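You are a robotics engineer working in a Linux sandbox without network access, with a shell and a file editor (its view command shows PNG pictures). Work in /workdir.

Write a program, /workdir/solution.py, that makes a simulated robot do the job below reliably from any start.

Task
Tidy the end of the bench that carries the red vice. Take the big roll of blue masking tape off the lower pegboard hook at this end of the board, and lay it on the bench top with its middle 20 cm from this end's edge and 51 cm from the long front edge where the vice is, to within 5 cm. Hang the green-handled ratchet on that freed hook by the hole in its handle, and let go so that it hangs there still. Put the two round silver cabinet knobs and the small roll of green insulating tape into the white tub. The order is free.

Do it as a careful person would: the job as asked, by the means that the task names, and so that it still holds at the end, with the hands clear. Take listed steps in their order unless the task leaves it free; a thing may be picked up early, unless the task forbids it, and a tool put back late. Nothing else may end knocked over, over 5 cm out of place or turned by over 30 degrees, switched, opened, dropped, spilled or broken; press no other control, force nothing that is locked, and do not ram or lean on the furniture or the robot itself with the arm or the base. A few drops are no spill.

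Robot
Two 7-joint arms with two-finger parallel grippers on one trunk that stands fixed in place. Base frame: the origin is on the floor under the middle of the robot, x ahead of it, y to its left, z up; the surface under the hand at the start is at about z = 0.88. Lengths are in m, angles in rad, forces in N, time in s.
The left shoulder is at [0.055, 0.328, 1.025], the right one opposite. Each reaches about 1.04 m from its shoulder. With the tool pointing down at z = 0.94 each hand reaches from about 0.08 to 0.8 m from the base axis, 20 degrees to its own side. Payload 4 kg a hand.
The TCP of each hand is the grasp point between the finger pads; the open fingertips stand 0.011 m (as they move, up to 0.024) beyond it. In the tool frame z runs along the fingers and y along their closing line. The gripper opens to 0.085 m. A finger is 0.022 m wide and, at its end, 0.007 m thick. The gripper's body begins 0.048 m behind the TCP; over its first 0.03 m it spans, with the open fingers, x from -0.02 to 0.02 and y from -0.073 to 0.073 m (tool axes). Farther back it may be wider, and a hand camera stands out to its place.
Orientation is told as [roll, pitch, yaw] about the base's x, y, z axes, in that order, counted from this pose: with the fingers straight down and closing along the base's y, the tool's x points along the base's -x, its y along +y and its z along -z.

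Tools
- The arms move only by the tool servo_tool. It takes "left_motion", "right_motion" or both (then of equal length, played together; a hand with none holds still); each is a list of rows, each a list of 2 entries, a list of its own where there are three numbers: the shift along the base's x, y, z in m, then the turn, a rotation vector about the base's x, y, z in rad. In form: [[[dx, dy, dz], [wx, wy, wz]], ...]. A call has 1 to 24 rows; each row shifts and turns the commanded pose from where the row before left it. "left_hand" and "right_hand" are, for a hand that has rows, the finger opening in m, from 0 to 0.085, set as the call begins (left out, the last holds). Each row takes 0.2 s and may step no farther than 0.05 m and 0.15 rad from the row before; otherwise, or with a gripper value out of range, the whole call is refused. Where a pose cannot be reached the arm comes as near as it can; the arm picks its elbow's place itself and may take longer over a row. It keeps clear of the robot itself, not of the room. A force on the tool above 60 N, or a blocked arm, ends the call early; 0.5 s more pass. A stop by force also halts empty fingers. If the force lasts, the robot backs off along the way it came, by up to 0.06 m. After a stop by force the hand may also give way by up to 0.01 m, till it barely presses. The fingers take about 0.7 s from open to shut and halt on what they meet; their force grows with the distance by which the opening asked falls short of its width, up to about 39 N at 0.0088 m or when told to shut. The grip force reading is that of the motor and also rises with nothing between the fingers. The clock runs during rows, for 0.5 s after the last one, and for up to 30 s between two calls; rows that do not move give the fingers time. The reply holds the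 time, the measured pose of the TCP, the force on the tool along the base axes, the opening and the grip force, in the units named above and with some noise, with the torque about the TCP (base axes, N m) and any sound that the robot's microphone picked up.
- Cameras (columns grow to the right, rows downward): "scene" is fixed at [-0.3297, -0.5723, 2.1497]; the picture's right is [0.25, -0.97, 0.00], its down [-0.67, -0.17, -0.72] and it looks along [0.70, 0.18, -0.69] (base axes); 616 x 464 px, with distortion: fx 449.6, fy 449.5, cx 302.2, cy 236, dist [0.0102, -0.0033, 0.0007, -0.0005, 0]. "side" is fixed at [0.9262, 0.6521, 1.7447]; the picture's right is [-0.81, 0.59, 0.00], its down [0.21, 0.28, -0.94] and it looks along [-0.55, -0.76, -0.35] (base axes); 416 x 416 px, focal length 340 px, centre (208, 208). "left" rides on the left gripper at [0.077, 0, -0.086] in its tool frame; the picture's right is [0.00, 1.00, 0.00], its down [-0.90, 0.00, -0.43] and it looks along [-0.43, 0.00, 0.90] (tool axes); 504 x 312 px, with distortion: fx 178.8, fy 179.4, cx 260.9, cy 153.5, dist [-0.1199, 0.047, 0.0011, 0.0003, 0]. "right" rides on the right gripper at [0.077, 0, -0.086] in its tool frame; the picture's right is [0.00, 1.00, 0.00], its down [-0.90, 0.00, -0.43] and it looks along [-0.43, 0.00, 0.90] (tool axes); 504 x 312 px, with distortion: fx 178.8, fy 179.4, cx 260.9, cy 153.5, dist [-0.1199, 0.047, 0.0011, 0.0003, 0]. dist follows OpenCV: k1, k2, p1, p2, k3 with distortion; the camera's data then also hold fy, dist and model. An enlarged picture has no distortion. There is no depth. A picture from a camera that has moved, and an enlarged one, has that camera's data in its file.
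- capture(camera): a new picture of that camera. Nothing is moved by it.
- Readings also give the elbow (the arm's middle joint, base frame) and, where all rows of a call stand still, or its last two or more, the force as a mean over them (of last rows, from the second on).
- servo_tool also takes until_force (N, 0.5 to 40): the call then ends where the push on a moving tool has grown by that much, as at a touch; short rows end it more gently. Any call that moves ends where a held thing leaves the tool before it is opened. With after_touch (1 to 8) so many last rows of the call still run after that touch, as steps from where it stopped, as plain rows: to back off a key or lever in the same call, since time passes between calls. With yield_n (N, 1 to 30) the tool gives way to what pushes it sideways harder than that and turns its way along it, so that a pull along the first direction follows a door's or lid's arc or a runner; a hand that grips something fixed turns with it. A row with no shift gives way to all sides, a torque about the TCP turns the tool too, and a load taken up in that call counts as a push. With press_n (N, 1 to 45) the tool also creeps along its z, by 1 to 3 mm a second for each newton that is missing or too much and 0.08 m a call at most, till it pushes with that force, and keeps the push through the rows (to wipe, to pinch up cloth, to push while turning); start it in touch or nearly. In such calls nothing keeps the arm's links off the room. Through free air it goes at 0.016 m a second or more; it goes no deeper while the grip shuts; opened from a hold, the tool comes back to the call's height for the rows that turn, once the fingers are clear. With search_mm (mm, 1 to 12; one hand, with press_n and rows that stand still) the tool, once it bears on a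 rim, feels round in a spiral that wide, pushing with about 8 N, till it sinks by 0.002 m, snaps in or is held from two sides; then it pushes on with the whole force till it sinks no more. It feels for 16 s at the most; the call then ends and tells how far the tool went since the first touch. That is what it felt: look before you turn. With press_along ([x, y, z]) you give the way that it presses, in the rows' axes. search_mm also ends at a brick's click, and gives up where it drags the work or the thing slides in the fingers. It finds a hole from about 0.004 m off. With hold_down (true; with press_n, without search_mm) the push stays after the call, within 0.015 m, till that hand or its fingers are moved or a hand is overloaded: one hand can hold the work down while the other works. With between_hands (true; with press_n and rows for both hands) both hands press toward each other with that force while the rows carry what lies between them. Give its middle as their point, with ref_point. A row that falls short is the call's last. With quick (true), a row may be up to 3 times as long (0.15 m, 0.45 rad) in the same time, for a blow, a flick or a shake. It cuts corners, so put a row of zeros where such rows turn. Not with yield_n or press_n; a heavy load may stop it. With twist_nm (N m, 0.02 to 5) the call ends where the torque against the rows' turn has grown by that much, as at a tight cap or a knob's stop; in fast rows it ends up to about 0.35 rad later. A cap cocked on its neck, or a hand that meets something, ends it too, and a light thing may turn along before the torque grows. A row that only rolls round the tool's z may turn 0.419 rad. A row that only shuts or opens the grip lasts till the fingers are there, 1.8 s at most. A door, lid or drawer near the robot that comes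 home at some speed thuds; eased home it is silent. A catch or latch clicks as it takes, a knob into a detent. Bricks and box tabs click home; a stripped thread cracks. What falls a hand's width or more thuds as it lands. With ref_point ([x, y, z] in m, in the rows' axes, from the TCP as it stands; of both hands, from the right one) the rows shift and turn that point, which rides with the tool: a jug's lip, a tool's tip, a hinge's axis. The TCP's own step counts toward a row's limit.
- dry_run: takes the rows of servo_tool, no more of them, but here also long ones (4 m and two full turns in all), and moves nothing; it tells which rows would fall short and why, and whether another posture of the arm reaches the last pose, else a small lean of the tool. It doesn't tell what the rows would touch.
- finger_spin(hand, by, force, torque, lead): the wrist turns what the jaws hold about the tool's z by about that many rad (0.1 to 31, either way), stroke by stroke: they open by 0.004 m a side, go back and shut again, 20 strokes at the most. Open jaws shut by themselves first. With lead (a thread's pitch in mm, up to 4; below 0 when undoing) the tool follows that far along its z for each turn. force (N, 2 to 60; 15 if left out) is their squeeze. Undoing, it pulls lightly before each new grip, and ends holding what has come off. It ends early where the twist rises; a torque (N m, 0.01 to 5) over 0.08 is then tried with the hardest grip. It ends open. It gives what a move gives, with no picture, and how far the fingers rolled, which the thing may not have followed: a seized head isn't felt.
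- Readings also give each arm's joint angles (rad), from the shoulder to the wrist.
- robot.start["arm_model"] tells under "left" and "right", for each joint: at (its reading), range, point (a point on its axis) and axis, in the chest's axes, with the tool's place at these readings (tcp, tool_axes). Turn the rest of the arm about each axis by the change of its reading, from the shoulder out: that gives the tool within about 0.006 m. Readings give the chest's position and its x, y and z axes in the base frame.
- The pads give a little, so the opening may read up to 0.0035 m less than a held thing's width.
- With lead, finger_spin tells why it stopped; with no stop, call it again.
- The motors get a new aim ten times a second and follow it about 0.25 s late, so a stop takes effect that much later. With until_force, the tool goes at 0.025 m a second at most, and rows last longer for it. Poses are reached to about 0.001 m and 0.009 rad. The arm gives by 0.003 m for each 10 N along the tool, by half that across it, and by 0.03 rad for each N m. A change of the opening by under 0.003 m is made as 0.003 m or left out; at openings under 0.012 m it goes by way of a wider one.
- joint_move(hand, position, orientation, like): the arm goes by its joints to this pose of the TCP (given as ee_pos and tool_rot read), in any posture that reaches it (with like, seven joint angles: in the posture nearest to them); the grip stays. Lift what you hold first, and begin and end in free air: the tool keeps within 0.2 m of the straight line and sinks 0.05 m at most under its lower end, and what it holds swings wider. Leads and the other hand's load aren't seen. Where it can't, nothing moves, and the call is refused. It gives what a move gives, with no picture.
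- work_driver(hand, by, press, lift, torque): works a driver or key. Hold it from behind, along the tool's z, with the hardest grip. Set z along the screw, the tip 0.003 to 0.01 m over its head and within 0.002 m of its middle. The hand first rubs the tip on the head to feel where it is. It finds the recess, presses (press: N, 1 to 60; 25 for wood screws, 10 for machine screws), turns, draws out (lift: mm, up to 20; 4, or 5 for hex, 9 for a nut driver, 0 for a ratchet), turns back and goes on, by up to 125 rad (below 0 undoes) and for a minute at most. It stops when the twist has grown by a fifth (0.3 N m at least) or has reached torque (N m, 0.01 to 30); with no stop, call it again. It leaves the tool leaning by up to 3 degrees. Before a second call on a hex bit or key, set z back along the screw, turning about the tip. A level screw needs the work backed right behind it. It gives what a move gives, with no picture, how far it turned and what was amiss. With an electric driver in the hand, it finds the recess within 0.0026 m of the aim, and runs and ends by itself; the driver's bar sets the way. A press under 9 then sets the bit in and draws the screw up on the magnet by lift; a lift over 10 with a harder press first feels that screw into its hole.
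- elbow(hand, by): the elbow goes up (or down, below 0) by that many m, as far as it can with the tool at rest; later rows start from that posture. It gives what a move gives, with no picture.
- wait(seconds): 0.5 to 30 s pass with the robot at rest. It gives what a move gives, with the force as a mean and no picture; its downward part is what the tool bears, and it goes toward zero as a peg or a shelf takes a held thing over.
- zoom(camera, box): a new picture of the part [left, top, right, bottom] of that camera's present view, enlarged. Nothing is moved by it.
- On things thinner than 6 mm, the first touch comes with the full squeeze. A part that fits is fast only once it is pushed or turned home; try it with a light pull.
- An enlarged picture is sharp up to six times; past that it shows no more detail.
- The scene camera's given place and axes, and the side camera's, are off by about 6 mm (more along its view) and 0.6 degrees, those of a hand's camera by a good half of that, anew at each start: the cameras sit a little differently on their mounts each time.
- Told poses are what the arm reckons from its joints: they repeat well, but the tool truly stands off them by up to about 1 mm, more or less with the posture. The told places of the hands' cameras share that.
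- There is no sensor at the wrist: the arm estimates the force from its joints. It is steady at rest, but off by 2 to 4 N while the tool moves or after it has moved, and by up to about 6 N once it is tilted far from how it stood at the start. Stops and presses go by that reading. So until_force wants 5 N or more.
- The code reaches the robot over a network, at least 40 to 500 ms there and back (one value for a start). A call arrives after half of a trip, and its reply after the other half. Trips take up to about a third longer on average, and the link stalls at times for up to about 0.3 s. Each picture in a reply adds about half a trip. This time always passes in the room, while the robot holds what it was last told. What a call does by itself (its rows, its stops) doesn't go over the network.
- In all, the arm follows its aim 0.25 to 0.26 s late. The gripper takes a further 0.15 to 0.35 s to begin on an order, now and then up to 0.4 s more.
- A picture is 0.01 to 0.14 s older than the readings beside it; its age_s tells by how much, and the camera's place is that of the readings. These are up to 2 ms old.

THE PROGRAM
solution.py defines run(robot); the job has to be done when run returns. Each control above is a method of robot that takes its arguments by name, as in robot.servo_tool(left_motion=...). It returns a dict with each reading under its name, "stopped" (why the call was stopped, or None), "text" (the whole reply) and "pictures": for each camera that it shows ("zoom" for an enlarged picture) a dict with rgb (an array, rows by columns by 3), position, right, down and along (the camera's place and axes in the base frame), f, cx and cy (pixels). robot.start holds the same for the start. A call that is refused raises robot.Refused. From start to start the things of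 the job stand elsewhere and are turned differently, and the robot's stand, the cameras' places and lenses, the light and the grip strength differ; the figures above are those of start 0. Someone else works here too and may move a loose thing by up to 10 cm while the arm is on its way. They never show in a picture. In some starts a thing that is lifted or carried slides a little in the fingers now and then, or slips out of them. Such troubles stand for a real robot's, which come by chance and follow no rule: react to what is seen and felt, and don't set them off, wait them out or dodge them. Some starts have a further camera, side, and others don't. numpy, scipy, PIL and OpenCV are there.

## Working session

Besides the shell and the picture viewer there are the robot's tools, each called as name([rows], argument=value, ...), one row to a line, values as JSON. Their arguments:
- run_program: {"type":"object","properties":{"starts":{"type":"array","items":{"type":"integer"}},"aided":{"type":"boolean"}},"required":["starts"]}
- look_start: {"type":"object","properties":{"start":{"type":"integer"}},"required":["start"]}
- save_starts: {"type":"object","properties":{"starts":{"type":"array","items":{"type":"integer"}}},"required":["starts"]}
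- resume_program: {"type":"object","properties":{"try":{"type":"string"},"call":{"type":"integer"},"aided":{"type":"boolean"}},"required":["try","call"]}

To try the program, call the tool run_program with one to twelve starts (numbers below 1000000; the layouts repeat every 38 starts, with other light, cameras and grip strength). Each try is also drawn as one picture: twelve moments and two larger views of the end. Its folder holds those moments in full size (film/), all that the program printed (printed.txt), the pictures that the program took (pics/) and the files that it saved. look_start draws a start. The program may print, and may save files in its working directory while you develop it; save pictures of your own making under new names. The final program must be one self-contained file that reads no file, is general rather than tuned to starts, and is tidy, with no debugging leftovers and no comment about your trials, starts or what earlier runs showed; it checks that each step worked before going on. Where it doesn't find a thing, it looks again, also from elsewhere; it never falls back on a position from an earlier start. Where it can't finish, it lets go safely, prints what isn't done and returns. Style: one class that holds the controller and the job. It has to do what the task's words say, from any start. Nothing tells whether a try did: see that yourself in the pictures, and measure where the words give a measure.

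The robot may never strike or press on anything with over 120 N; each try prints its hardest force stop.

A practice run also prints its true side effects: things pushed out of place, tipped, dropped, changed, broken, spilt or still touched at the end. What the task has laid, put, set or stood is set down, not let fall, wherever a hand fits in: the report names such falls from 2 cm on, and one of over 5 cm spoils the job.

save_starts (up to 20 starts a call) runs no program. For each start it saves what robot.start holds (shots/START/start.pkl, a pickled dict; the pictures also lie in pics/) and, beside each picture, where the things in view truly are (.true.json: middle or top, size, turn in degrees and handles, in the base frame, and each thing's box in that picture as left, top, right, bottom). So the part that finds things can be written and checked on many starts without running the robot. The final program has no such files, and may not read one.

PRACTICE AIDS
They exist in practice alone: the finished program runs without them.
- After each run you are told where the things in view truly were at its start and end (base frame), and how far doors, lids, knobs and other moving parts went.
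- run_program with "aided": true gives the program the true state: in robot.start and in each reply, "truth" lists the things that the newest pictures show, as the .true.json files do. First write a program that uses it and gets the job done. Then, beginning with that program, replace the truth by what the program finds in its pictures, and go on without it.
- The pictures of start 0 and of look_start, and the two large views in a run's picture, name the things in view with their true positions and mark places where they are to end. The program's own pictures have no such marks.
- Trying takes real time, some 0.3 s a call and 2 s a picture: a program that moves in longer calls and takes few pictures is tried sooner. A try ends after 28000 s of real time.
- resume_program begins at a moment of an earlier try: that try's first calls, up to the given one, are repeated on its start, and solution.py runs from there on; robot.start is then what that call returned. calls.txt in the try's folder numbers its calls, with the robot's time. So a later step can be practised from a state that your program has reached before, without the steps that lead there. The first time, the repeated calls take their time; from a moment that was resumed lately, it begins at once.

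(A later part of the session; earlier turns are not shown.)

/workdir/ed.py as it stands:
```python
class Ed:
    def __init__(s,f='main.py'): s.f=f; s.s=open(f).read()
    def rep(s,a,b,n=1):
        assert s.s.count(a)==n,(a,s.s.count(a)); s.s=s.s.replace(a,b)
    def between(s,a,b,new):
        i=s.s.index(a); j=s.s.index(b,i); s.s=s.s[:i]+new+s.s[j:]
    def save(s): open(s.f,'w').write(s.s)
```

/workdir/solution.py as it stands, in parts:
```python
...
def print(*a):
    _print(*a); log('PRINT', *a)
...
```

run_program(starts=[260,9,21,13,5,23])

```text
start 260: the program ran to its end; ended at 1185 s after 481 calls; force stops 0; side effects: none; picture: runs/082_start260/film.png
truly, at the start (base frame, m): masking tape middle [0.402, -0.794, 1.591], turned -11.0 degrees; ratchet middle [0.523, -0.574, 0.896], turned 103.0 degrees; bottom right pegboard hook top [0.402, -0.761, 1.629], turned 180.0 degrees; insulating tape middle [0.699, -0.142, 0.889], turned 109.0 degrees; weighing tub inside top [0.604, -0.298, 0.883], turned 122.0 degrees; cabinet knob middle [0.272, -0.492, 0.892], turned -83.0 degrees; cabinet knob middle [0.421, -0.314, 0.892], turned 98.0 degrees; vice jaw middle [0.34, -0.097, 0.958], slid to 0.0 (shut 0.0, open 0.064); weighing tub middle [0.604, -0.298, 0.905], turned 122.0 degrees; vice screw handle middle [0.316, -0.007, 0.93], turned to 0.0 degrees (shut 0.0, open 3840.0); bench grinder wheels middle [0.77, -0.43, 1.005], turned to 0.0 degrees (shut 0.0, open 180.0)
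truly, at the end (base frame, m): masking tape middle [0.402, -0.794, 1.591], turned -11.0 degrees; ratchet middle [0.523, -0.574, 0.896], turned 103.0 degrees; bottom right pegboard hook top [0.402, -0.761, 1.629], turned 180.0 degrees; insulating tape middle [0.595, -0.314, 0.893], turned 89.0 degrees; weighing tub inside top [0.601, -0.294, 0.883], turned 122.0 degrees; cabinet knob middle [0.214, -0.455, 0.892], turned -121.0 degrees; cabinet knob middle [0.577, -0.263, 0.896], turned -25.0 degrees; weighing tub middle [0.601, -0.294, 0.905], turned 122.0 degrees; vice jaw middle [0.34, -0.097, 0.958], slid to 0.0 (shut 0.0, open 0.064); bench grinder wheels middle [0.77, -0.43, 1.005], turned to -51.4 degrees (shut 0.0, open 180.0); vice screw handle middle [0.316, -0.007, 0.93], turned to 0.0 degrees (shut 0.0, open 3840.0); bench grinder switch middle [0.77, -0.355, 0.908], turned to -7.0 degrees (shut -7.0, open 7.0)
truly, parts that move: vice jaw slides from 0 (shut) to 64 (open) mm: 0 at the start, 0 to 0 on the way, 0 at the end; vice screw handle turns from 0 (shut) to 3840 (open) degrees: 0 at the start, 0 to 0 on the way, 0 at the end; bench grinder wheels turns from 0 (shut) to 180 (open) degrees: 0 at the start, -51.4 to 0 on the way, -51.4 at the end; bench grinder switch turns from -7 (shut) to 7 (open) degrees: -7 at the start, -7 to -7 on the way, -7 at the end
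Trouble: the arm fell short.
Trouble: FORCED drop of the knob.
Trouble: the knob slipped from the fingers.
Trouble: the knob slipped from the fingers.
Trouble: the knob is not found.
Trouble: the knob is not found.
Trouble: the knob is not found.
Trouble: the knob is not found.
Trouble: the knob is not found.
Not done: putting both knobs into the tub; hanging the ratchet on the hook.
[('tape', 0), ('knob', 0)]

start 9: the program ran to its end; ended at 462 s after 168 calls; force stops 0; side effects: bench knob was dropped, not set down; cabinet knob was let fall 7 cm into its place; picture: runs/082_start9/film.png
truly, at the start (base frame, m): masking tape middle [0.402, -0.794, 1.591], turned -11.0 degrees; ratchet middle [0.39, -0.548, 0.896], turned 0.0 degrees; bottom right pegboard hook top [0.402, -0.761, 1.629], turned 180.0 degrees; insulating tape middle [0.559, -0.175, 0.889], turned 44.0 degrees; weighing tub inside top [0.484, -0.407, 0.883], turned -68.0 degrees; cabinet knob middle [0.532, -0.597, 0.892], turned -160.0 degrees; cabinet knob middle [0.451, -0.286, 0.892], turned 46.0 degrees; weighing tub middle [0.484, -0.407, 0.905], turned -68.0 degrees; vice jaw middle [0.34, -0.097, 0.958], slid to 0.0 (shut 0.0, open 0.064); vice screw handle middle [0.316, -0.007, 0.93], turned to 0.0 degrees (shut 0.0, open 3840.0); bench grinder wheels middle [0.77, -0.43, 1.005], turned to 0.0 degrees (shut 0.0, open 180.0)
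truly, at the end (base frame, m): masking tape middle [0.402, -0.794, 1.591], turned -11.0 degrees; ratchet middle [0.39, -0.548, 0.896], turned 0.0 degrees; bottom right pegboard hook top [0.402, -0.761, 1.629], turned 180.0 degrees; insulating tape middle [0.485, -0.45, 0.914], turned 85.0 degrees; weighing tub inside top [0.484, -0.408, 0.883], turned -68.0 degrees; cabinet knob middle [0.462, -0.397, 0.896], turned -68.0 degrees; cabinet knob middle [0.394, -0.483, 0.892], turned -1.0 degrees; weighing tub middle [0.484, -0.408, 0.905], turned -68.0 degrees; bench grinder wheels middle [0.77, -0.43, 1.005], turned to 0.0 degrees (shut 0.0, open 180.0); vice jaw middle [0.34, -0.097, 0.958], slid to 0.0 (shut 0.0, open 0.064); bench grinder switch middle [0.77, -0.355, 0.908], turned to -7.0 degrees (shut -7.0, open 7.0); vice screw handle middle [0.316, -0.007, 0.93], turned to 0.0 degrees (shut 0.0, open 3840.0)
truly, parts that move: vice jaw slides from 0 (shut) to 64 (open) mm: 0 at the start, 0 to 0 on the way, 0 at the end; vice screw handle turns from 0 (shut) to 3840 (open) degrees: 0 at the start, 0 to 0 on the way, 0 at the end; bench grinder wheels turns from 0 (shut) to 180 (open) degrees: 0 at the start, 0 to 0 on the way, 0 at the end; bench grinder switch turns from -7 (shut) to 7 (open) degrees: -7 at the start, -7 to -7 on the way, -7 at the end
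Trouble: FORCED drop of the tape.
Trouble: FORCED drop of the knob.
Trouble: the fingers did not shut on the knob.
                                                                                                                                                                                     ~~~~~~~~~~~~~~~~~~~~^^^^^^^^^^
  File "solution.py", line 1055, in put
    self.search_tub()
    ~~~~~~~~~~~~~~~^^
  File "solution.py", line 1383, in search_tub
    try: return super().search_tub()
                ~~~~~~~~~~~~~~~~~~^^
  File "solution.py", line 717, in search_tub
    for score, place in [self.prop_up(rest, kind, fits[0])] if kind in PROPPED else fits:
                         ~~~~~~~~~~~~^^^^^^^^^^^^^^^^^^^^^
  File "solution.py", line 580, in prop_up
    best = max(best, *fits, key=lambda fit: fit[0])
  File "solution.py", line 580, in <lambda>
    best = max(best, *fits, key=lambda fit: fit[0])
                                            ~~~^^^
IndexError: invalid index to scalar variable.

start 21: the program ran to its end; ended at 1890 s after 827 calls; force stops 0; side effects: none; picture: runs/082_start21/film.png
truly, at the start (base frame, m): masking tape middle [0.402, -0.794, 1.591], turned -11.0 degrees; ratchet middle [0.462, -0.505, 0.896], turned 22.0 degrees; bottom right pegboard hook top [0.402, -0.761, 1.629], turned 180.0 degrees; insulating tape middle [0.494, -0.165, 0.889], turned -46.0 degrees; weighing tub inside top [0.48, -0.358, 0.883], turned -27.0 degrees; cabinet knob middle [0.25, -0.402, 0.892], turned -26.0 degrees; cabinet knob middle [0.234, -0.581, 0.892], turned -162.0 degrees; weighing tub middle [0.48, -0.358, 0.905], turned -27.0 degrees; vice jaw middle [0.34, -0.097, 0.958], slid to 0.0 (shut 0.0, open 0.064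); vice screw handle middle [0.316, -0.007, 0.93], turned to 0.0 degrees (shut 0.0, open 3840.0); bench grinder wheels middle [0.77, -0.43, 1.005], turned to 0.0 degrees (shut 0.0, open 180.0)
truly, at the end (base frame, m): masking tape middle [0.402, -0.794, 1.591], turned -11.0 degrees; ratchet middle [0.462, -0.505, 0.896], turned 22.0 degrees; bottom right pegboard hook top [0.402, -0.761, 1.629], turned 180.0 degrees; insulating tape middle [0.532, -0.37, 0.915], turned -110.0 degrees; weighing tub inside top [0.489, -0.36, 0.883], turned -26.0 degrees; cabinet knob middle [0.406, -0.351, 0.892], turned -6.0 degrees; cabinet knob middle [0.483, -0.334, 0.896], turned -147.0 degrees; weighing tub middle [0.489, -0.36, 0.905], turned -26.0 degrees; vice jaw middle [0.34, -0.097, 0.958], slid to 0.0 (shut 0.0, open 0.064); bench grinder wheels middle [0.77, -0.43, 1.005], turned to 0.0 degrees (shut 0.0, open 180.0); vice screw handle middle [0.316, -0.007, 0.93], turned to 0.0 degrees (shut 0.0, open 3840.0); bench grinder switch middle [0.77, -0.355, 0.908], turned to -7.0 degrees (shut -7.0, open 7.0)
truly, parts that move: vice jaw slides from 0 (shut) to 64 (open) mm: 0 at the start, 0 to 0 on the way, 0 at the end; vice screw handle turns from 0 (shut) to 3840 (open) degrees: 0 at the start, 0 to 0 on the way, 0 at the end; bench grinder wheels turns from 0 (shut) to 180 (open) degrees: 0 at the start, 0 to 0 on the way, 0 at the end; bench grinder switch turns from -7 (shut) to 7 (open) degrees: -7 at the start, -7 to -7 on the way, -7 at the end
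Trouble: FORCED drop of the tape.
Trouble: FORCED drop of the knob.
Trouble: the knob slipped from the fingers.
Trouble: the tape is not found.
Trouble: the tape is not found.
Trouble: the tape is not found.
Trouble: the tape is not found.
Trouble: the tape is not found.
Trouble: the knob is not found.
Trouble: the knob is not found.
Trouble: the knob is not found.
Trouble: the tape is not found.
Trouble: the tape is not found.
Trouble: the tape is not found.
Trouble: the knob is not found.
Trouble: the knob is not found.
Trouble: the knob is not found.
Not done: putting the green tape into the tub; putting both knobs into the tub; hanging the ratchet on the hook.
[('knob', 0)]

start 13: the program ran to its end; ended at 413 s after 161 calls; force stops 0; side effects: none; picture: runs/082_start13/film.png
truly, at the start (base frame, m): masking tape middle [0.402, -0.794, 1.591], turned -11.0 degrees; ratchet middle [0.528, -0.601, 0.896], turned 107.0 degrees; bottom right pegboard hook top [0.402, -0.761, 1.629], turned 180.0 degrees; insulating tape middle [0.296, -0.399, 0.889], turned -68.0 degrees; weighing tub inside top [0.51, -0.427, 0.883], turned 0.0 degrees; cabinet knob middle [0.571, -0.319, 0.892], turned 4.0 degrees; cabinet knob middle [0.335, -0.57, 0.892], turned -85.0 degrees; weighing tub middle [0.51, -0.427, 0.905], turned 0.0 degrees; vice jaw middle [0.34, -0.097, 0.958], slid to 0.0 (shut 0.0, open 0.064); vice screw handle middle [0.316, -0.007, 0.93], turned to 0.0 degrees (shut 0.0, open 3840.0); bench grinder wheels middle [0.77, -0.43, 1.005], turned to 0.0 degrees (shut 0.0, open 180.0)
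truly, at the end (base frame, m): masking tape middle [0.402, -0.794, 1.591], turned -11.0 degrees; ratchet middle [0.528, -0.601, 0.896], turned 107.0 degrees; bottom right pegboard hook top [0.402, -0.761, 1.629], turned 180.0 degrees; insulating tape middle [0.55, -0.434, 0.914], turned -105.0 degrees; weighing tub inside top [0.51, -0.427, 0.883], turned 0.0 degrees; cabinet knob middle [0.482, -0.441, 0.896], turned -127.0 degrees; cabinet knob middle [0.489, -0.398, 0.896], turned -173.0 degrees; weighing tub middle [0.51, -0.427, 0.905], turned 0.0 degrees; vice jaw middle [0.34, -0.097, 0.958], slid to 0.0 (shut 0.0, open 0.064); bench grinder wheels middle [0.77, -0.43, 1.005], turned to 0.0 degrees (shut 0.0, open 180.0); vice screw handle middle [0.316, -0.007, 0.93], turned to 0.0 degrees (shut 0.0, open 3840.0); bench grinder switch middle [0.77, -0.355, 0.908], turned to -7.0 degrees (shut -7.0, open 7.0)
truly, parts that move: vice jaw slides from 0 (shut) to 64 (open) mm: 0 at the start, 0 to 0 on the way, 0 at the end; vice screw handle turns from 0 (shut) to 3840 (open) degrees: 0 at the start, 0 to 0 on the way, 0 at the end; bench grinder wheels turns from 0 (shut) to 180 (open) degrees: 0 at the start, 0 to 0 on the way, 0 at the end; bench grinder switch turns from -7 (shut) to 7 (open) degrees: -7 at the start, -7 to -7 on the way, -7 at the end
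Trouble: FORCED drop of the tape.
Trouble: FORCED drop of the knob.
Not done: hanging the ratchet on the hook.
[('tape', 45), ('knob', 0), ('knob', 0)]

start 5: the program ran to its end; ended at 524 s after 195 calls; force stops 0; side effects: none; picture: runs/082_start5/film.png
truly, at the start (base frame, m): masking tape middle [0.402, -0.794, 1.591], turned -11.0 degrees; ratchet middle [0.545, -0.515, 0.896], turned 28.0 degrees; bottom right pegboard hook top [0.402, -0.761, 1.629], turned 180.0 degrees; insulating tape middle [0.61, -0.148, 0.889], turned -99.0 degrees; weighing tub inside top [0.51, -0.286, 0.883], turned -106.0 degrees; cabinet knob middle [0.431, -0.173, 0.892], turned 84.0 degrees; cabinet knob middle [0.254, -0.299, 0.892], turned -80.0 degrees; weighing tub middle [0.51, -0.286, 0.905], turned -106.0 degrees; vice jaw middle [0.34, -0.097, 0.958], slid to 0.0 (shut 0.0, open 0.064); vice screw handle middle [0.316, -0.007, 0.93], turned to 0.0 degrees (shut 0.0, open 3840.0); bench grinder wheels middle [0.77, -0.43, 1.005], turned to 0.0 degrees (shut 0.0, open 180.0)
truly, at the end (base frame, m): masking tape middle [0.402, -0.794, 1.591], turned -11.0 degrees; ratchet middle [0.545, -0.515, 0.896], turned 28.0 degrees; bottom right pegboard hook top [0.402, -0.761, 1.629], turned 180.0 degrees; insulating tape middle [0.487, -0.323, 0.914], turned -77.0 degrees; weighing tub inside top [0.51, -0.287, 0.883], turned -106.0 degrees; cabinet knob middle [0.512, -0.258, 0.896], turned 20.0 degrees; cabinet knob middle [0.544, -0.276, 0.896], turned -99.0 degrees; weighing tub middle [0.51, -0.287, 0.905], turned -106.0 degrees; vice jaw middle [0.34, -0.097, 0.958], slid to 0.0 (shut 0.0, open 0.064); bench grinder wheels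 middle [0.77, -0.43, 1.005], turned to 0.0 degrees (shut 0.0, open 180.0); vice screw handle middle [0.316, -0.007, 0.93], turned to 0.0 degrees (shut 0.0, open 3840.0); bench grinder switch middle [0.77, -0.355, 0.908], turned to -7.0 degrees (shut -7.0, open 7.0)
truly, parts that move: vice jaw slides from 0 (shut) to 64 (open) mm: 0 at the start, 0 to 0 on the way, 0 at the end; vice screw handle turns from 0 (shut) to 3840 (open) degrees: 0 at the start, 0 to 0 on the way, 0 at the end; bench grinder wheels turns from 0 (shut) to 180 (open) degrees: 0 at the start, 0 to 0 on the way, 0 at the end; bench grinder switch turns from -7 (shut) to 7 (open) degrees: -7 at the start, -7 to -7 on the way, -7 at the end
Trouble: FORCED drop of the tape.
Trouble: FORCED drop of the knob.
Trouble: the tape is not found.
Not done: hanging the ratchet on the hook.
[('tape', 64), ('knob', 0), ('knob', 0)]

start 23: the program ran to its end; ended at 391 s after 147 calls; force stops 0; side effects: none; picture: runs/082_start23/film.png
truly, at the start (base frame, m): masking tape middle [0.402, -0.794, 1.591], turned -11.0 degrees; ratchet middle [0.381, -0.49, 0.896], turned 18.0 degrees; bottom right pegboard hook top [0.402, -0.761, 1.629], turned 180.0 degrees; insulating tape middle [0.444, -0.198, 0.889], turned 133.0 degrees; weighing tub inside top [0.467, -0.343, 0.883], turned 83.0 degrees; cabinet knob middle [0.283, -0.572, 0.892], turned -91.0 degrees; cabinet knob middle [0.238, -0.5, 0.892], turned 15.0 degrees; weighing tub middle [0.467, -0.343, 0.905], turned 83.0 degrees; vice jaw middle [0.34, -0.097, 0.958], slid to 0.0 (shut 0.0, open 0.064); vice screw handle middle [0.316, -0.007, 0.93], turned to 0.0 degrees (shut 0.0, open 3840.0); bench grinder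 wheels middle [0.77, -0.43, 1.005], turned to 0.0 degrees (shut 0.0, open 180.0)
truly, at the end (base frame, m): masking tape middle [0.402, -0.794, 1.591], turned -11.0 degrees; ratchet middle [0.381, -0.49, 0.896], turned 18.0 degrees; bottom right pegboard hook top [0.402, -0.761, 1.629], turned 180.0 degrees; insulating tape middle [0.447, -0.377, 0.913], turned 176.0 degrees; weighing tub inside top [0.467, -0.343, 0.883], turned 83.0 degrees; cabinet knob middle [0.5, -0.325, 0.896], turned -16.0 degrees; cabinet knob middle [0.468, -0.309, 0.896], turned 9.0 degrees; weighing tub middle [0.467, -0.343, 0.905], turned 83.0 degrees; vice jaw middle [0.34, -0.097, 0.958], slid to 0.0 (shut 0.0, open 0.064); bench grinder wheels middle [0.77, -0.43, 1.005], turned to 0.0 degrees (shut 0.0, open 180.0); vice screw handle middle [0.316, -0.007, 0.93], turned to 0.0 degrees (shut 0.0, open 3840.0); bench grinder switch middle [0.77, -0.355, 0.908], turned to -7.0 degrees (shut -7.0, open 7.0)
truly, parts that move: vice jaw slides from 0 (shut) to 64 (open) mm: 0 at the start, 0 to 0 on the way, 0 at the end; vice screw handle turns from 0 (shut) to 3840 (open) degrees: 0 at the start, 0 to 0 on the way, 0 at the end; bench grinder wheels turns from 0 (shut) to 180 (open) degrees: 0 at the start, 0 to 0 on the way, 0 at the end; bench grinder switch turns from -7 (shut) to 7 (open) degrees: -7 at the start, -7 to -7 on the way, -7 at the end
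Trouble: FORCED drop of the tape.
Trouble: FORCED drop of the knob.
Not done: hanging the ratchet on the hook.
[('tape', 51), ('knob', 0), ('knob', 0)]
```

```bash
cd /workdir && python3 - <<'E'
from ed import Ed
e=Ed()
e.rep("best = max(best, *fits, key=lambda fit: fit[0])","best = max([best, *fits], key=lambda fit: fit[0])")
e.save()
E
grep -n "max(.*\*\|min(.*\*" main.py | grep -v "np\." ; echo ---260; grep -n -v "^  mv" runs/082_start260/log.txt | cut -c1-230 | sed -n 1,52p; grep -n -B3 "arm fell short" runs/082_start260/log.txt | cut -c1-420; echo ---21; grep -v "^  mv" runs/082_start21/log.txt | cut -c1-230 | tail -12
```

```text
527:            colours, mask = self.colours(view, max(0.7, 0.35 * cell / pixel)), self.uncovered(view)
580:            best = max([best, *fits], key=lambda fit: fit[0])
604:            frame, span = pose(shifts[strength.argmax()]) @ frame, (1.5 * step, 1.5 * step, 2.5 * step)
804:        return [pose((x, y, max(z, 0.015 * abs(lean) * (kind == 'tape'))), heading * UP)
994:        shift = max((0.06 * turned[:3, 0] for turned in self.turned(place, 2 if kind == 'ratchet' else 24)), key=room)
1094:        drawn = pose(max(0, (self.aim - target)[:3, 3] @ side[:3, 0] - 0.01) * side[:3, 0])
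---260
11:SCORES tub[1.05, 0.67] ratchet[1.03, 0.62] roll[0.0, 0.0] tape[0.85, 0.13] knob[0.95, 0.81, 0.48]
12:SURVEY corner (0.2010 -0.1110 0.8800) tub(0.6039 -0.2965 0.8800) yaw -58.4 ratchet(0.5233 -0.5740 0.8800) yaw 102.5 tape(0.6990 -0.1420 0.8800) yaw -90.0 knob(0.4210 -0.3140 0.8800) yaw -90.0 knob(0.2720 -0.4920 0.8800) yaw -90
13:STEP draw_tub  t 30.6
15:SPOT tub view 10 score 1.14 (0.5999 -0.2919 0.8800) yaw -58.4 shift [-4.   4.6]
19:TUB view 11 (0.6005 -0.2929 0.8800) yaw -57.7 tape[0.0, 0.0, 0.0, 0.0] knob[0.48, 0.32, 0.29, 0.28] fallen knob[0.56, 0.36, 0.34, 0.31] []
20:STEP deliver tape t 68.0
21:STEP pick tape t 68.0
23:SPOT tape view 12 score 0.94 (0.6990 -0.1420 0.8800) yaw -30.0 shift [0. 0.]
28:left_ee_pos: [0.3739, 0.3355, 1.1293]
29:left_tool_rot: [0.0, 0.0, 0.0]
30:left_contact_force: [-0.2, 0.3, 0.2]
31:left_torque: [-0.06, -0.01, -0.13]
32:left_opening: 0.0851
33:left_gripper_force: 0.1
34:left_joint angles: [-1.861, -0.258, -1.454, 1.567, -0.257, 1.604, -2.738]
35:left_elbow: [0.0822, 0.2181
36:PRINT Trouble: the arm fell short.
37:STEP put  t 109.6
42:SPOT tape view 13 score 0.96 (0.3975 -0.4566 0.8800) yaw -45.0 shift [ -3.5 -10.6]
54:SCORES tub[1.05, 0.67] ratchet[1.02, 0.61] roll[0.0, 0.0] tape[0.89, 0.13] knob[0.93, 0.83, 0.5]
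55:SURVEY corner (0.2010 -0.1110 0.8800) tub(0.6018 -0.2932 0.8800) yaw -58.3 ratchet(0.5233 -0.5740 0.8800) yaw 102.8 tape(0.3972 -0.4568 0.8800) yaw -147.7 knob(0.4213 -0.3136 0.8800) yaw -147.7 knob(0.2727 -0.4924 0.8800) yaw -
56:STEP deliver tape t 159.1
57:STEP pick tape t 159.1
59:SPOT tape view 24 score 0.96 (0.3972 -0.4568 0.8800) yaw -57.7 shift [0. 0.]
63:STEP put  t 199.8
64:AIM [ 15. -15.  15.]
66:SPOT tub view 25 score 0.86 (0.6023 -0.2940 0.8800) yaw -58.3 shift [ 0.5 -0.9]
71:TUB view 26 (0.6018 -0.2932 0.8800) yaw -58.3 tape[0.94, 0.13, 0.12, 0.06] knob[0.79, 0.41, 0.34, 0.34] fallen knob[0.37, 0.35, 0.33, 0.32] [('tape', [13.0, -17.0])]
72:STEP deliver knob t 215.4
73:STEP pick knob t 215.4
75:SPOT knob view 27 score 0.90 (0.4213 -0.3136 0.8800) yaw -42.7 shift [0. 0.]
83:PRINT Trouble: FORCED drop of the knob.
95:SCORES tub[1.05, 0.66] ratchet[1.03, 0.6] roll[0.0, 0.0] tape[0.0, 0.0] knob[0.88, 0.8, 0.49]
96:SURVEY corner (0.2010 -0.1110 0.8800) tub(0.6017 -0.2932 0.8800) yaw -58.2 ratchet(0.5232 -0.5740 0.8800) yaw 102.9 knob(0.4130 -0.4310 0.8800) yaw -148.3 knob(0.2721 -0.4915 0.8800) yaw -148.3 tub: ['tape']
97:STEP deliver knob t 274.4
98:STEP pick knob t 274.4
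100:SPOT knob view 38 score 0.89 (0.4130 -0.4310 0.8800) yaw -58.3 shift [0. 0.]
104:STEP put  t 302.7
105:AIM [-40. -10.  15.]
107:PRINT Trouble: the knob slipped from the fingers.
119:SCORES tub[1.04, 0.65] ratchet[1.04, 0.62] roll[0.0, 0.0] tape[0.0, 0.0] knob[0.78, 0.49, 0.49]
127:SCORES tub[1.04, 0.65] ratchet[1.05, 0.62] roll[0.0, 0.0] tape[0.0, 0.0] knob[0.78, 0.51, 0.48] fallen knob[0.82, 0.54, 0.44]
128:SURVEY corner (0.2010 -0.1110 0.8800) tub(0.6018 -0.2936 0.8800) yaw -58.1 ratchet(0.5222 -0.5742 0.8800) yaw 103.0 knob(0.2722 -0.4915 0.8800) yaw -148.2 fallen knob(0.4745 -0.3702 0.8800) yaw -148.2 tub: ['tape']
129:STEP deliver knob t 369.0
130:STEP pick knob t 369.0
132:SPOT knob view 56 score 0.84 (0.2722 -0.4915 0.8800) yaw -88.2 shift [0. 0.]
136:STEP put  t 409.4
137:AIM [-40. -10.  15.]
139:PRINT Trouble: the knob slipped from the fingers.
151:SCORES tub[1.04, 0.65] ratchet[1.01, 0.59] roll[0.0, 0.0] tape[0.0, 0.0] knob[0.49, 0.47, 0.41]
159:SCORES tub[1.03, 0.64] ratchet[1.02, 0.59] roll[0.0, 0.0] tape[0.0, 0.0] knob[0.5, 0.48, 0.45] fallen knob[0.82, 0.64, 0.5]
164:TUB view 77 (0.6018 -0.2936 0.8800) yaw -58.0 tape[0.85, 0.13, 0.12, 0.07] knob[0.7, 0.43, 0.3, 0.29] fallen knob[0.49, 0.48, 0.46, 0.34] [('tape', [13.0, -17.0])]
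33-left_gripper_force: 0.1
34-left_joint angles: [-1.861, -0.258, -1.454, 1.567, -0.257, 1.604, -2.738]
35-left_elbow: [0.0822, 0.2181
36:PRINT Trouble: the arm fell short.
---21
PRINT Trouble: the knob is not found.
SCORES tub[1.04, 0.58] ratchet[1.06, 0.68] roll[0.0, 0.0] tape[0.0, 0.0] knob[0.5, 0.45, 0.45]
SCORES tub[1.02, 0.51] ratchet[1.06, 0.69] roll[0.0, 0.0] tape[0.0, 0.0] knob[0.51, 0.47, 0.46] fallen knob[0.64, 0.62, 0.61]
TUB view 360 (0.4890 -0.3610 0.8800) yaw -25.8 tape[0.15, 0.1, 0.09, 0.0] knob[0.73, 0.32, 0.29, 0.29] fallen knob[0.57, 0.54, 0.5, 0.44] [('knob', [-18.0, 20.0])]
SURVEY corner (0.1990 -0.1110 0.8800) tub(0.4890 -0.3610 0.8800) yaw -25.8 ratchet(0.4610 -0.5050 0.8800) yaw 21.6 tub: ['knob']
SCORES tub[1.03, 0.59] ratchet[1.06, 0.69] roll[0.0, 0.0] tape[0.0, 0.0] knob[0.5, 0.46, 0.45]
SCORES tub[1.01, 0.51] ratchet[1.05, 0.7] roll[0.0, 0.0] tape[0.0, 0.0] knob[0.51, 0.48, 0.45] fallen knob[0.63, 0.63, 0.61]
TUB view 381 (0.4890 -0.3610 0.8800) yaw -26.4 tape[0.15, 0.1, 0.09, 0.0] knob[0.74, 0.31, 0.3, 0.29] fallen knob[0.59, 0.55, 0.45, 0.43] [('knob', [-18.0, 20.0])]
SURVEY corner (0.1990 -0.1110 0.8800) tub(0.4890 -0.3610 0.8800) yaw -26.4 ratchet(0.4623 -0.5056 0.8800) yaw 21.7 tub: ['knob']
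PRINT Not done: putting the green tape into the tub; putting both knobs into the tub; hanging the ratchet on the hook.
PRINT [('knob', 0)]
STEP end t 1890.2
```

```bash
cd /workdir && cp main.py main_v13.py && cp main.py solution.py && python3 -c "import solution; print('ok')" && grep -c -i -E "pickle|EXPERIMENT|truth|open\(" solution.py; md5sum solution.py
```

```text
ok
0
1c9da763448249c1d5af27e88f9b8e78  solution.py
```

run_program(starts=[272,273,274,275])

```text
start 272: the program ran to its end; ended at 358 s after 143 calls; force stops 0; side effects: none; picture: runs/083_start272/film.png
truly, at the start (base frame, m): masking tape middle [0.402, -0.794, 1.591], turned -11.0 degrees; ratchet middle [0.381, -0.482, 0.896], turned 102.0 degrees; bottom right pegboard hook top [0.402, -0.761, 1.629], turned 180.0 degrees; insulating tape middle [0.548, -0.348, 0.889], turned -158.0 degrees; weighing tub inside top [0.689, -0.245, 0.883], turned -40.0 degrees; cabinet knob middle [0.53, -0.507, 0.892], turned -19.0 degrees; cabinet knob middle [0.293, -0.478, 0.892], turned 101.0 degrees; vice jaw middle [0.34, -0.097, 0.958], slid to 0.0 (shut 0.0, open 0.064); vice screw handle middle [0.316, -0.007, 0.93], turned to 0.0 degrees (shut 0.0, open 3840.0); weighing tub middle [0.689, -0.245, 0.905], turned -40.0 degrees; bench grinder wheels middle [0.77, -0.43, 1.005], turned to 0.0 degrees (shut 0.0, open 180.0)
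truly, at the end (base frame, m): masking tape middle [0.399, -0.619, 0.892], turned -73.0 degrees; ratchet middle [0.389, -0.667, 1.573], turned 91.0 degrees; bottom right pegboard hook top [0.402, -0.761, 1.629], turned 180.0 degrees; insulating tape middle [0.719, -0.248, 0.893], turned -165.0 degrees; weighing tub inside top [0.689, -0.245, 0.883], turned -40.0 degrees; cabinet knob middle [0.672, -0.219, 0.896], turned 77.0 degrees; cabinet knob middle [0.654, -0.255, 0.896], turned -129.0 degrees; vice jaw middle [0.34, -0.097, 0.958], slid to 0.0 (shut 0.0, open 0.064); bench grinder wheels middle [0.77, -0.43, 1.005], turned to 0.0 degrees (shut 0.0, open 180.0); weighing tub middle [0.689, -0.245, 0.905], turned -40.0 degrees; vice screw handle middle [0.316, -0.007, 0.93], turned to 0.0 degrees (shut 0.0, open 3840.0); bench grinder switch middle [0.77, -0.355, 0.908], turned to -7.0 degrees (shut -7.0, open 7.0)
truly, parts that move: vice jaw slides from 0 (shut) to 64 (open) mm: 0 at the start, 0 to 0 on the way, 0 at the end; vice screw handle turns from 0 (shut) to 3840 (open) degrees: 0 at the start, 0 to 0 on the way, 0 at the end; bench grinder wheels turns from 0 (shut) to 180 (open) degrees: 0 at the start, 0 to 0 on the way, 0 at the end; bench grinder switch turns from -7 (shut) to 7 (open) degrees: -7 at the start, -7 to -7 on the way, -7 at the end
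The job is done.

start 273: the program ran to its end; ended at 630 s after 242 calls; force stops 0; side effects: none; picture: runs/083_start273/film.png
truly, at the start (base frame, m): masking tape middle [0.402, -0.794, 1.591], turned -11.0 degrees; ratchet middle [0.583, -0.575, 0.896], turned 91.0 degrees; bottom right pegboard hook top [0.402, -0.761, 1.629], turned 180.0 degrees; insulating tape middle [0.616, -0.202, 0.889], turned -65.0 degrees; weighing tub inside top [0.477, -0.194, 0.883], turned -93.0 degrees; cabinet knob middle [0.364, -0.557, 0.892], turned -2.0 degrees; cabinet knob middle [0.383, -0.405, 0.892], turned -102.0 degrees; weighing tub middle [0.477, -0.194, 0.905], turned -93.0 degrees; vice jaw middle [0.34, -0.097, 0.958], slid to 0.0 (shut 0.0, open 0.064); vice screw handle middle [0.316, -0.007, 0.93], turned to 0.0 degrees (shut 0.0, open 3840.0); bench grinder wheels middle [0.77, -0.43, 1.005], turned to 0.0 degrees (shut 0.0, open 180.0)
truly, at the end (base frame, m): masking tape middle [0.4, -0.618, 0.892], turned -73.0 degrees; ratchet middle [0.39, -0.667, 1.573], turned 90.0 degrees; bottom right pegboard hook top [0.402, -0.761, 1.629], turned 180.0 degrees; insulating tape middle [0.463, -0.169, 0.893], turned -153.0 degrees; weighing tub inside top [0.478, -0.194, 0.883], turned -93.0 degrees; cabinet knob middle [0.46, -0.228, 0.896], turned -56.0 degrees; cabinet knob middle [0.505, -0.197, 0.896], turned -42.0 degrees; weighing tub middle [0.478, -0.194, 0.905], turned -93.0 degrees; vice jaw middle [0.34, -0.097, 0.958], slid to 0.0 (shut 0.0, open 0.064); bench grinder wheels middle [0.77, -0.43, 1.005], turned to 0.0 degrees (shut 0.0, open 180.0); vice screw handle middle [0.316, -0.007, 0.93], turned to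 0.0 degrees (shut 0.0, open 3840.0); bench grinder switch middle [0.77, -0.355, 0.908], turned to -7.0 degrees (shut -7.0, open 7.0)
truly, parts that move: vice jaw slides from 0 (shut) to 64 (open) mm: 0 at the start, 0 to 0 on the way, 0 at the end; vice screw handle turns from 0 (shut) to 3840 (open) degrees: 0 at the start, 0 to 0 on the way, 0 at the end; bench grinder wheels turns from 0 (shut) to 180 (open) degrees: 0 at the start, 0 to 0 on the way, 0 at the end; bench grinder switch turns from -7 (shut) to 7 (open) degrees: -7 at the start, -7 to -7 on the way, -7 at the end
Trouble: the fingers did not shut on the tape.
Trouble: the knob slipped from the fingers.
Trouble: the ratchet slipped from the fingers.
The job is done.

start 274: the program ran to its end; ended at 482 s after 186 calls; force stops 0; side effects: none; picture: runs/083_start274/film.png
truly, at the start (base frame, m): masking tape middle [0.352, -0.844, 1.591], turned -11.0 degrees; ratchet middle [0.319, -0.575, 0.896], turned 7.0 degrees; bottom right pegboard hook top [0.352, -0.811, 1.629], turned 180.0 degrees; insulating tape middle [0.469, -0.221, 0.889], turned 5.0 degrees; weighing tub inside top [0.417, -0.366, 0.883], turned -124.0 degrees; cabinet knob middle [0.506, -0.585, 0.892], turned 62.0 degrees; cabinet knob middle [0.211, -0.27, 0.892], turned -158.0 degrees; weighing tub middle [0.417, -0.366, 0.905], turned -124.0 degrees; vice jaw middle [0.29, -0.147, 0.958], slid to 0.0 (shut 0.0, open 0.064); vice screw handle middle [0.266, -0.057, 0.93], turned to 0.0 degrees (shut 0.0, open 3840.0); bench grinder wheels middle [0.72, -0.48, 1.005], turned to 0.0 degrees (shut 0.0, open 180.0); bench grinder switch middle [0.72, -0.405, 0.908], turned to -7.0 degrees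 (shut -7.0, open 7.0)
truly, at the end (base frame, m): 
truly, parts that move: vice jaw slides from 0 (shut) to 64 (open) mm: 0 at the start, 0 to 0 on the way, 0 at the end; vice screw handle turns from 0 (shut) to 3840 (open) degrees: 0 at the start, 0 to 0 on the way, 0 at the end; bench grinder wheels turns from 0 (shut) to 180 (open) degrees: 0 at the start, 0 to 0 on the way, 0 at the end; bench grinder switch turns from -7 (shut) to 7 (open) degrees: -7 at the start, -7 to -7 on the way, -7 at the end
Trouble: the fingers did not shut on the tape.
The job is done.

start 275: the program ran to its end; ended at 388 s after 171 calls; force stops 0; side effects: none; picture: runs/083_start275/film.png
truly, at the start (base frame, m): masking tape middle [0.402, -0.794, 1.591], turned -11.0 degrees; ratchet middle [0.39, -0.548, 0.896], turned 0.0 degrees; bottom right pegboard hook top [0.402, -0.761, 1.629], turned 180.0 degrees; insulating tape middle [0.559, -0.175, 0.889], turned 44.0 degrees; weighing tub inside top [0.484, -0.407, 0.883], turned -68.0 degrees; cabinet knob middle [0.532, -0.597, 0.892], turned -160.0 degrees; cabinet knob middle [0.451, -0.286, 0.892], turned 46.0 degrees; weighing tub middle [0.484, -0.407, 0.905], turned -68.0 degrees; vice jaw middle [0.34, -0.097, 0.958], slid to 0.0 (shut 0.0, open 0.064); vice screw handle middle [0.316, -0.007, 0.93], turned to 0.0 degrees (shut 0.0, open 3840.0); bench grinder wheels middle [0.77, -0.43, 1.005], turned to 0.0 degrees (shut 0.0, open 180.0)
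truly, at the end (base frame, m): masking tape middle [0.399, -0.617, 0.892], turned -120.0 degrees; ratchet middle [0.391, -0.667, 1.573], turned 91.0 degrees; bottom right pegboard hook top [0.402, -0.761, 1.629], turned 180.0 degrees; insulating tape middle [0.48, -0.435, 0.893], turned 82.0 degrees; weighing tub inside top [0.484, -0.407, 0.883], turned -68.0 degrees; cabinet knob middle [0.515, -0.397, 0.896], turned -73.0 degrees; cabinet knob middle [0.467, -0.377, 0.896], turned 31.0 degrees; weighing tub middle [0.484, -0.407, 0.905], turned -68.0 degrees; vice jaw middle [0.34, -0.097, 0.958], slid to 0.0 (shut 0.0, open 0.064); bench grinder wheels middle [0.77, -0.43, 1.005], turned to 0.0 degrees (shut 0.0, open 180.0); vice screw handle middle [0.316, -0.007, 0.93], turned to 0.0 degrees (shut 0.0, open 3840.0); bench grinder switch middle [0.77, -0.355, 0.908], turned to -7.0 degrees (shut -7.0, open 7.0)
truly, parts that move: vice jaw slides from 0 (shut) to 64 (open) mm: 0 at the start, 0 to 0 on the way, 0 at the end; vice screw handle turns from 0 (shut) to 3840 (open) degrees: 0 at the start, 0 to 0 on the way, 0 at the end; bench grinder wheels turns from 0 (shut) to 180 (open) degrees: 0 at the start, 0 to 0 on the way, 0 at the end; bench grinder switch turns from -7 (shut) to 7 (open) degrees: -7 at the start, -7 to -7 on the way, -7 at the end
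Trouble: the fingers did not shut on the knob.
The job is done.
```

run_program(starts=[276,277,278,279,280,281])

```text
start 276: the program ran to its end; ended at 425 s after 173 calls; force stops 0; side effects: none; picture: runs/084_start276/film.png
truly, at the start (base frame, m): masking tape middle [0.352, -0.844, 1.591], turned -11.0 degrees; ratchet middle [0.279, -0.569, 0.896], turned -12.0 degrees; bottom right pegboard hook top [0.352, -0.811, 1.629], turned 180.0 degrees; insulating tape middle [0.497, -0.278, 0.889], turned -83.0 degrees; weighing tub inside top [0.41, -0.437, 0.883], turned 94.0 degrees; cabinet knob middle [0.533, -0.54, 0.892], turned -73.0 degrees; cabinet knob middle [0.309, -0.374, 0.892], turned -41.0 degrees; weighing tub middle [0.41, -0.437, 0.905], turned 94.0 degrees; vice jaw middle [0.29, -0.147, 0.958], slid to 0.0 (shut 0.0, open 0.064); vice screw handle middle [0.266, -0.057, 0.93], turned to 0.0 degrees (shut 0.0, open 3840.0); bench grinder wheels middle [0.72, -0.48, 1.005], turned to 0.0 degrees (shut 0.0, open 180.0); bench grinder switch middle [0.72, -0.405, 0.908], turned to -7.0 degrees (shut -7.0, open 7.0)
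truly, at the end (base frame, m): masking tape middle [0.351, -0.671, 0.892], turned -88.0 degrees; ratchet middle [0.341, -0.717, 1.573], turned 91.0 degrees; bottom right pegboard hook top [0.352, -0.811, 1.629], turned 180.0 degrees; insulating tape middle [0.399, -0.463, 0.893], turned -60.0 degrees; weighing tub inside top [0.41, -0.437, 0.883], turned 94.0 degrees; cabinet knob middle [0.442, -0.421, 0.896], turned -75.0 degrees; cabinet knob middle [0.399, -0.403, 0.896], turned -34.0 degrees; weighing tub middle [0.41, -0.437, 0.905], turned 94.0 degrees; vice jaw middle [0.29, -0.147, 0.958], slid to 0.0 (shut 0.0, open 0.064); bench grinder wheels middle [0.72, -0.48, 1.005], turned to 0.0 degrees (shut 0.0, open 180.0); bench grinder switch middle [0.72, -0.405, 0.908], turned to -7.0 degrees (shut -7.0, open 7.0); vice screw handle middle [0.266, -0.057, 0.93], turned to 0.0 degrees (shut 0.0, open 3840.0)
truly, parts that move: vice jaw slides from 0 (shut) to 64 (open) mm: 0 at the start, 0 to 0 on the way, 0 at the end; vice screw handle turns from 0 (shut) to 3840 (open) degrees: 0 at the start, 0 to 0 on the way, 0 at the end; bench grinder wheels turns from 0 (shut) to 180 (open) degrees: 0 at the start, 0 to 0 on the way, 0 at the end; bench grinder switch turns from -7 (shut) to 7 (open) degrees: -7 at the start, -7 to -7 on the way, -7 at the end
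Trouble: the fingers did not shut on the knob.
The job is done.

start 277: the program ran to its end; ended at 424 s after 150 calls; force stops 0; side effects: none; picture: runs/084_start277/film.png
truly, at the start (base frame, m): masking tape middle [0.402, -0.794, 1.591], turned -11.0 degrees; ratchet middle [0.517, -0.468, 0.896], turned 0.0 degrees; bottom right pegboard hook top [0.402, -0.761, 1.629], turned 180.0 degrees; insulating tape middle [0.433, -0.383, 0.889], turned -94.0 degrees; weighing tub inside top [0.632, -0.284, 0.883], turned -125.0 degrees; cabinet knob middle [0.234, -0.591, 0.892], turned -148.0 degrees; cabinet knob middle [0.272, -0.312, 0.892], turned 105.0 degrees; vice jaw middle [0.34, -0.097, 0.958], slid to 0.0 (shut 0.0, open 0.064); weighing tub middle [0.632, -0.284, 0.905], turned -125.0 degrees; vice screw handle middle [0.316, -0.007, 0.93], turned to 0.0 degrees (shut 0.0, open 3840.0); bench grinder wheels middle [0.77, -0.43, 1.005], turned to 0.0 degrees (shut 0.0, open 180.0)
truly, at the end (base frame, m): 
truly, parts that move: vice jaw slides from 0 (shut) to 64 (open) mm: 0 at the start, 0 to 0 on the way, 0 at the end; vice screw handle turns from 0 (shut) to 3840 (open) degrees: 0 at the start, 0 to 0 on the way, 0 at the end; bench grinder wheels turns from 0 (shut) to 180 (open) degrees: 0 at the start, 0 to 0 on the way, 0 at the end; bench grinder switch turns from -7 (shut) to 7 (open) degrees: -7 at the start, -7 to -7 on the way, -7 at the end
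The job is done.

start 278: the program ran to its end; ended at 391 s after 171 calls; force stops 0; side effects: none; picture: runs/084_start278/film.png
truly, at the start (base frame, m): masking tape middle [0.352, -0.844, 1.591], turned -11.0 degrees; ratchet middle [0.406, -0.553, 0.896], turned 149.0 degrees; bottom right pegboard hook top [0.352, -0.811, 1.629], turned 180.0 degrees; insulating tape middle [0.538, -0.254, 0.889], turned 2.0 degrees; weighing tub inside top [0.416, -0.38, 0.883], turned 0.0 degrees; cabinet knob middle [0.421, -0.249, 0.892], turned 57.0 degrees; cabinet knob middle [0.204, -0.578, 0.892], turned -128.0 degrees; weighing tub middle [0.416, -0.38, 0.905], turned 0.0 degrees; vice jaw middle [0.29, -0.147, 0.958], slid to 0.0 (shut 0.0, open 0.064); vice screw handle middle [0.266, -0.057, 0.93], turned to 0.0 degrees (shut 0.0, open 3840.0); bench grinder wheels middle [0.72, -0.48, 1.005], turned to 0.0 degrees (shut 0.0, open 180.0); bench grinder switch middle [0.72, -0.405, 0.908], turned to -7.0 degrees (shut -7.0, open 7.0)
truly, at the end (base frame, m): masking tape middle [0.35, -0.67, 0.892], turned -89.0 degrees; ratchet middle [0.341, -0.717, 1.573], turned 90.0 degrees; bottom right pegboard hook top [0.352, -0.811, 1.629], turned 180.0 degrees; insulating tape middle [0.392, -0.398, 0.893], turned -53.0 degrees; weighing tub inside top [0.416, -0.38, 0.883], turned 0.0 degrees; cabinet knob middle [0.417, -0.35, 0.896], turned 27.0 degrees; cabinet knob middle [0.452, -0.395, 0.896], turned -17.0 degrees; weighing tub middle [0.416, -0.38, 0.905], turned 0.0 degrees; vice jaw middle [0.29, -0.147, 0.958], slid to 0.0 (shut 0.0, open 0.064); bench grinder wheels middle [0.72, -0.48, 1.005], turned to 0.0 degrees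 (shut 0.0, open 180.0); bench grinder switch middle [0.72, -0.405, 0.908], turned to -7.0 degrees (shut -7.0, open 7.0); vice screw handle middle [0.266, -0.057, 0.93], turned to 0.0 degrees (shut 0.0, open 3840.0)
truly, parts that move: vice jaw slides from 0 (shut) to 64 (open) mm: 0 at the start, 0 to 0 on the way, 0 at the end; vice screw handle turns from 0 (shut) to 3840 (open) degrees: 0 at the start, 0 to 0 on the way, 0 at the end; bench grinder wheels turns from 0 (shut) to 180 (open) degrees: 0 at the start, 0 to 0 on the way, 0 at the end; bench grinder switch turns from -7 (shut) to 7 (open) degrees: -7 at the start, -7 to -7 on the way, -7 at the end
Trouble: the fingers did not shut on the knob.
The job is done.

start 279: the program ran to its end; ended at 670 s after 294 calls; force stops 0; side effects: none; picture: runs/084_start279/film.png
truly, at the start (base frame, m): masking tape middle [0.402, -0.794, 1.591], turned -11.0 degrees; ratchet middle [0.528, -0.601, 0.896], turned 107.0 degrees; bottom right pegboard hook top [0.402, -0.761, 1.629], turned 180.0 degrees; insulating tape middle [0.296, -0.399, 0.889], turned -68.0 degrees; weighing tub inside top [0.51, -0.427, 0.883], turned 0.0 degrees; cabinet knob middle [0.571, -0.319, 0.892], turned 4.0 degrees; cabinet knob middle [0.335, -0.57, 0.892], turned -85.0 degrees; weighing tub middle [0.51, -0.427, 0.905], turned 0.0 degrees; vice jaw middle [0.34, -0.097, 0.958], slid to 0.0 (shut 0.0, open 0.064); vice screw handle middle [0.316, -0.007, 0.93], turned to 0.0 degrees (shut 0.0, open 3840.0); bench grinder wheels middle [0.77, -0.43, 1.005], turned to 0.0 degrees (shut 0.0, open 180.0)
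truly, at the end (base frame, m): 
truly, parts that move: vice jaw slides from 0 (shut) to 64 (open) mm: 0 at the start, 0 to 0 on the way, 0 at the end; vice screw handle turns from 0 (shut) to 3840 (open) degrees: 0 at the start, 0 to 0 on the way, 0 at the end; bench grinder wheels turns from 0 (shut) to 180 (open) degrees: 0 at the start, 0 to 0 on the way, 0 at the end; bench grinder switch turns from -7 (shut) to 7 (open) degrees: -7 at the start, -7 to -7 on the way, -7 at the end
Trouble: the fingers did not shut on the ratchet.
Trouble: the ratchet lay too cramped to be taken.
Trouble: the ratchet slipped from the fingers.
Trouble: the ratchet does not lie right to be taken for hanging.
Trouble: the ratchet does not lie right to be taken for hanging.
Trouble: the ratchet does not lie right to be taken for hanging.
The job is done.

start 280: the program ran to its end; ended at 337 s after 143 calls; force stops 0; side effects: none; picture: runs/084_start280/film.png
truly, at the start (base frame, m): masking tape middle [0.402, -0.794, 1.591], turned -11.0 degrees; machine bench top top [1.4, -0.47, 0.88], turned 180.0 degrees; ratchet middle [0.385, -0.551, 0.896], turned 172.0 degrees; bottom right pegboard hook top [0.402, -0.761, 1.629], turned 180.0 degrees; insulating tape middle [0.438, -0.23, 0.889], turned 70.0 degrees; weighing tub inside top [0.483, -0.384, 0.883], turned -105.0 degrees; cabinet knob middle [0.555, -0.537, 0.892], turned -141.0 degrees; cabinet knob middle [0.308, -0.408, 0.892], turned 123.0 degrees; weighing tub middle [0.483, -0.384, 0.905], turned -105.0 degrees; vice jaw middle [0.34, -0.097, 0.958], slid to 0.0 (shut 0.0, open 0.064); vice screw handle middle [0.316, -0.007, 0.93], turned to 0.0 degrees (shut 0.0, open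 3840.0); bench grinder wheels middle [0.77, -0.43, 1.005], turned to 0.0 degrees (shut 0.0, open 180.0)
truly, at the end (base frame, m): masking tape middle [0.397, -0.617, 0.892], turned -74.0 degrees; machine bench top top [1.4, -0.47, 0.88], turned 180.0 degrees; ratchet middle [0.391, -0.667, 1.574], turned 90.0 degrees; bottom right pegboard hook top [0.402, -0.761, 1.629], turned 180.0 degrees; insulating tape middle [0.462, -0.404, 0.893], turned 145.0 degrees; weighing tub inside top [0.483, -0.384, 0.883], turned -105.0 degrees; cabinet knob middle [0.512, -0.392, 0.896], turned -123.0 degrees; cabinet knob middle [0.481, -0.348, 0.896], turned 74.0 degrees; weighing tub middle [0.483, -0.384, 0.905], turned -105.0 degrees; vice jaw middle [0.34, -0.097, 0.958], slid to 0.0 (shut 0.0, open 0.064); bench grinder wheels middle [0.77, -0.43, 1.005], turned to 0.0 degrees (shut 0.0, open 180.0); vice screw handle middle [0.316, -0.007, 0.93], turned to 0.0 degrees (shut 0.0, open 3840.0); bench grinder switch middle [0.77, -0.355, 0.908], turned to -7.0 degrees (shut -7.0, open 7.0)
truly, parts that move: vice jaw slides from 0 (shut) to 64 (open) mm: 0 at the start, 0 to 0 on the way, 0 at the end; vice screw handle turns from 0 (shut) to 3840 (open) degrees: 0 at the start, 0 to 0 on the way, 0 at the end; bench grinder wheels turns from 0 (shut) to 180 (open) degrees: 0 at the start, 0 to 0 on the way, 0 at the end; bench grinder switch turns from -7 (shut) to 7 (open) degrees: -7 at the start, -7 to -7 on the way, -7 at the end
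The job is done.

start 281: the program ran to its end; ended at 437 s after 173 calls; force stops 0; side effects: none; picture: runs/084_start281/film.png
truly, at the start (base frame, m): masking tape middle [0.552, -0.844, 1.591], turned -11.0 degrees; ratchet middle [0.457, -0.502, 0.896], turned -26.0 degrees; bottom right pegboard hook top [0.552, -0.811, 1.629], turned 180.0 degrees; insulating tape middle [0.793, -0.218, 0.889], turned -128.0 degrees; weighing tub inside top [0.651, -0.223, 0.883], turned -17.0 degrees; cabinet knob middle [0.366, -0.213, 0.892], turned -176.0 degrees; cabinet knob middle [0.665, -0.463, 0.892], turned 106.0 degrees; vice jaw middle [0.49, -0.147, 0.958], slid to 0.0 (shut 0.0, open 0.064); vice screw handle middle [0.466, -0.057, 0.93], turned to 0.0 degrees (shut 0.0, open 3840.0); weighing tub middle [0.651, -0.223, 0.905], turned -17.0 degrees
truly, at the end (base frame, m): masking tape middle [0.549, -0.672, 0.892], turned -29.0 degrees; ratchet middle [0.54, -0.718, 1.573], turned 90.0 degrees; bottom right pegboard hook top [0.552, -0.811, 1.629], turned 180.0 degrees; insulating tape middle [0.621, -0.231, 0.893], turned 110.0 degrees; weighing tub inside top [0.651, -0.223, 0.883], turned -17.0 degrees; cabinet knob middle [0.683, -0.243, 0.896], turned 112.0 degrees; cabinet knob middle [0.659, -0.194, 0.896], turned 121.0 degrees; vice jaw middle [0.49, -0.147, 0.958], slid to 0.0 (shut 0.0, open 0.064); weighing tub middle [0.651, -0.223, 0.905], turned -17.0 degrees; vice screw handle middle [0.466, -0.057, 0.93], turned to 0.0 degrees (shut 0.0, open 3840.0)
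truly, parts that move: vice jaw slides from 0 (shut) to 64 (open) mm: 0 at the start, 0 to 0 on the way, 0 at the end; vice screw handle turns from 0 (shut) to 3840 (open) degrees: 0 at the start, 0 to 0 on the way, 0 at the end; bench grinder wheels turns from 0 (shut) to 180 (open) degrees: 0 at the start, 0 to 0 on the way, 0 at the end; bench grinder switch turns from -7 (shut) to 7 (open) degrees: -7 at the start, -7 to -7 on the way, -7 at the end
Trouble: the fingers did not shut on the knob.
The job is done.
```

```bash
cd /workdir; md5sum solution.py main_v13.py
```

```text
1c9da763448249c1d5af27e88f9b8e78  solution.py
1c9da763448249c1d5af27e88f9b8e78  main_v13.py
```

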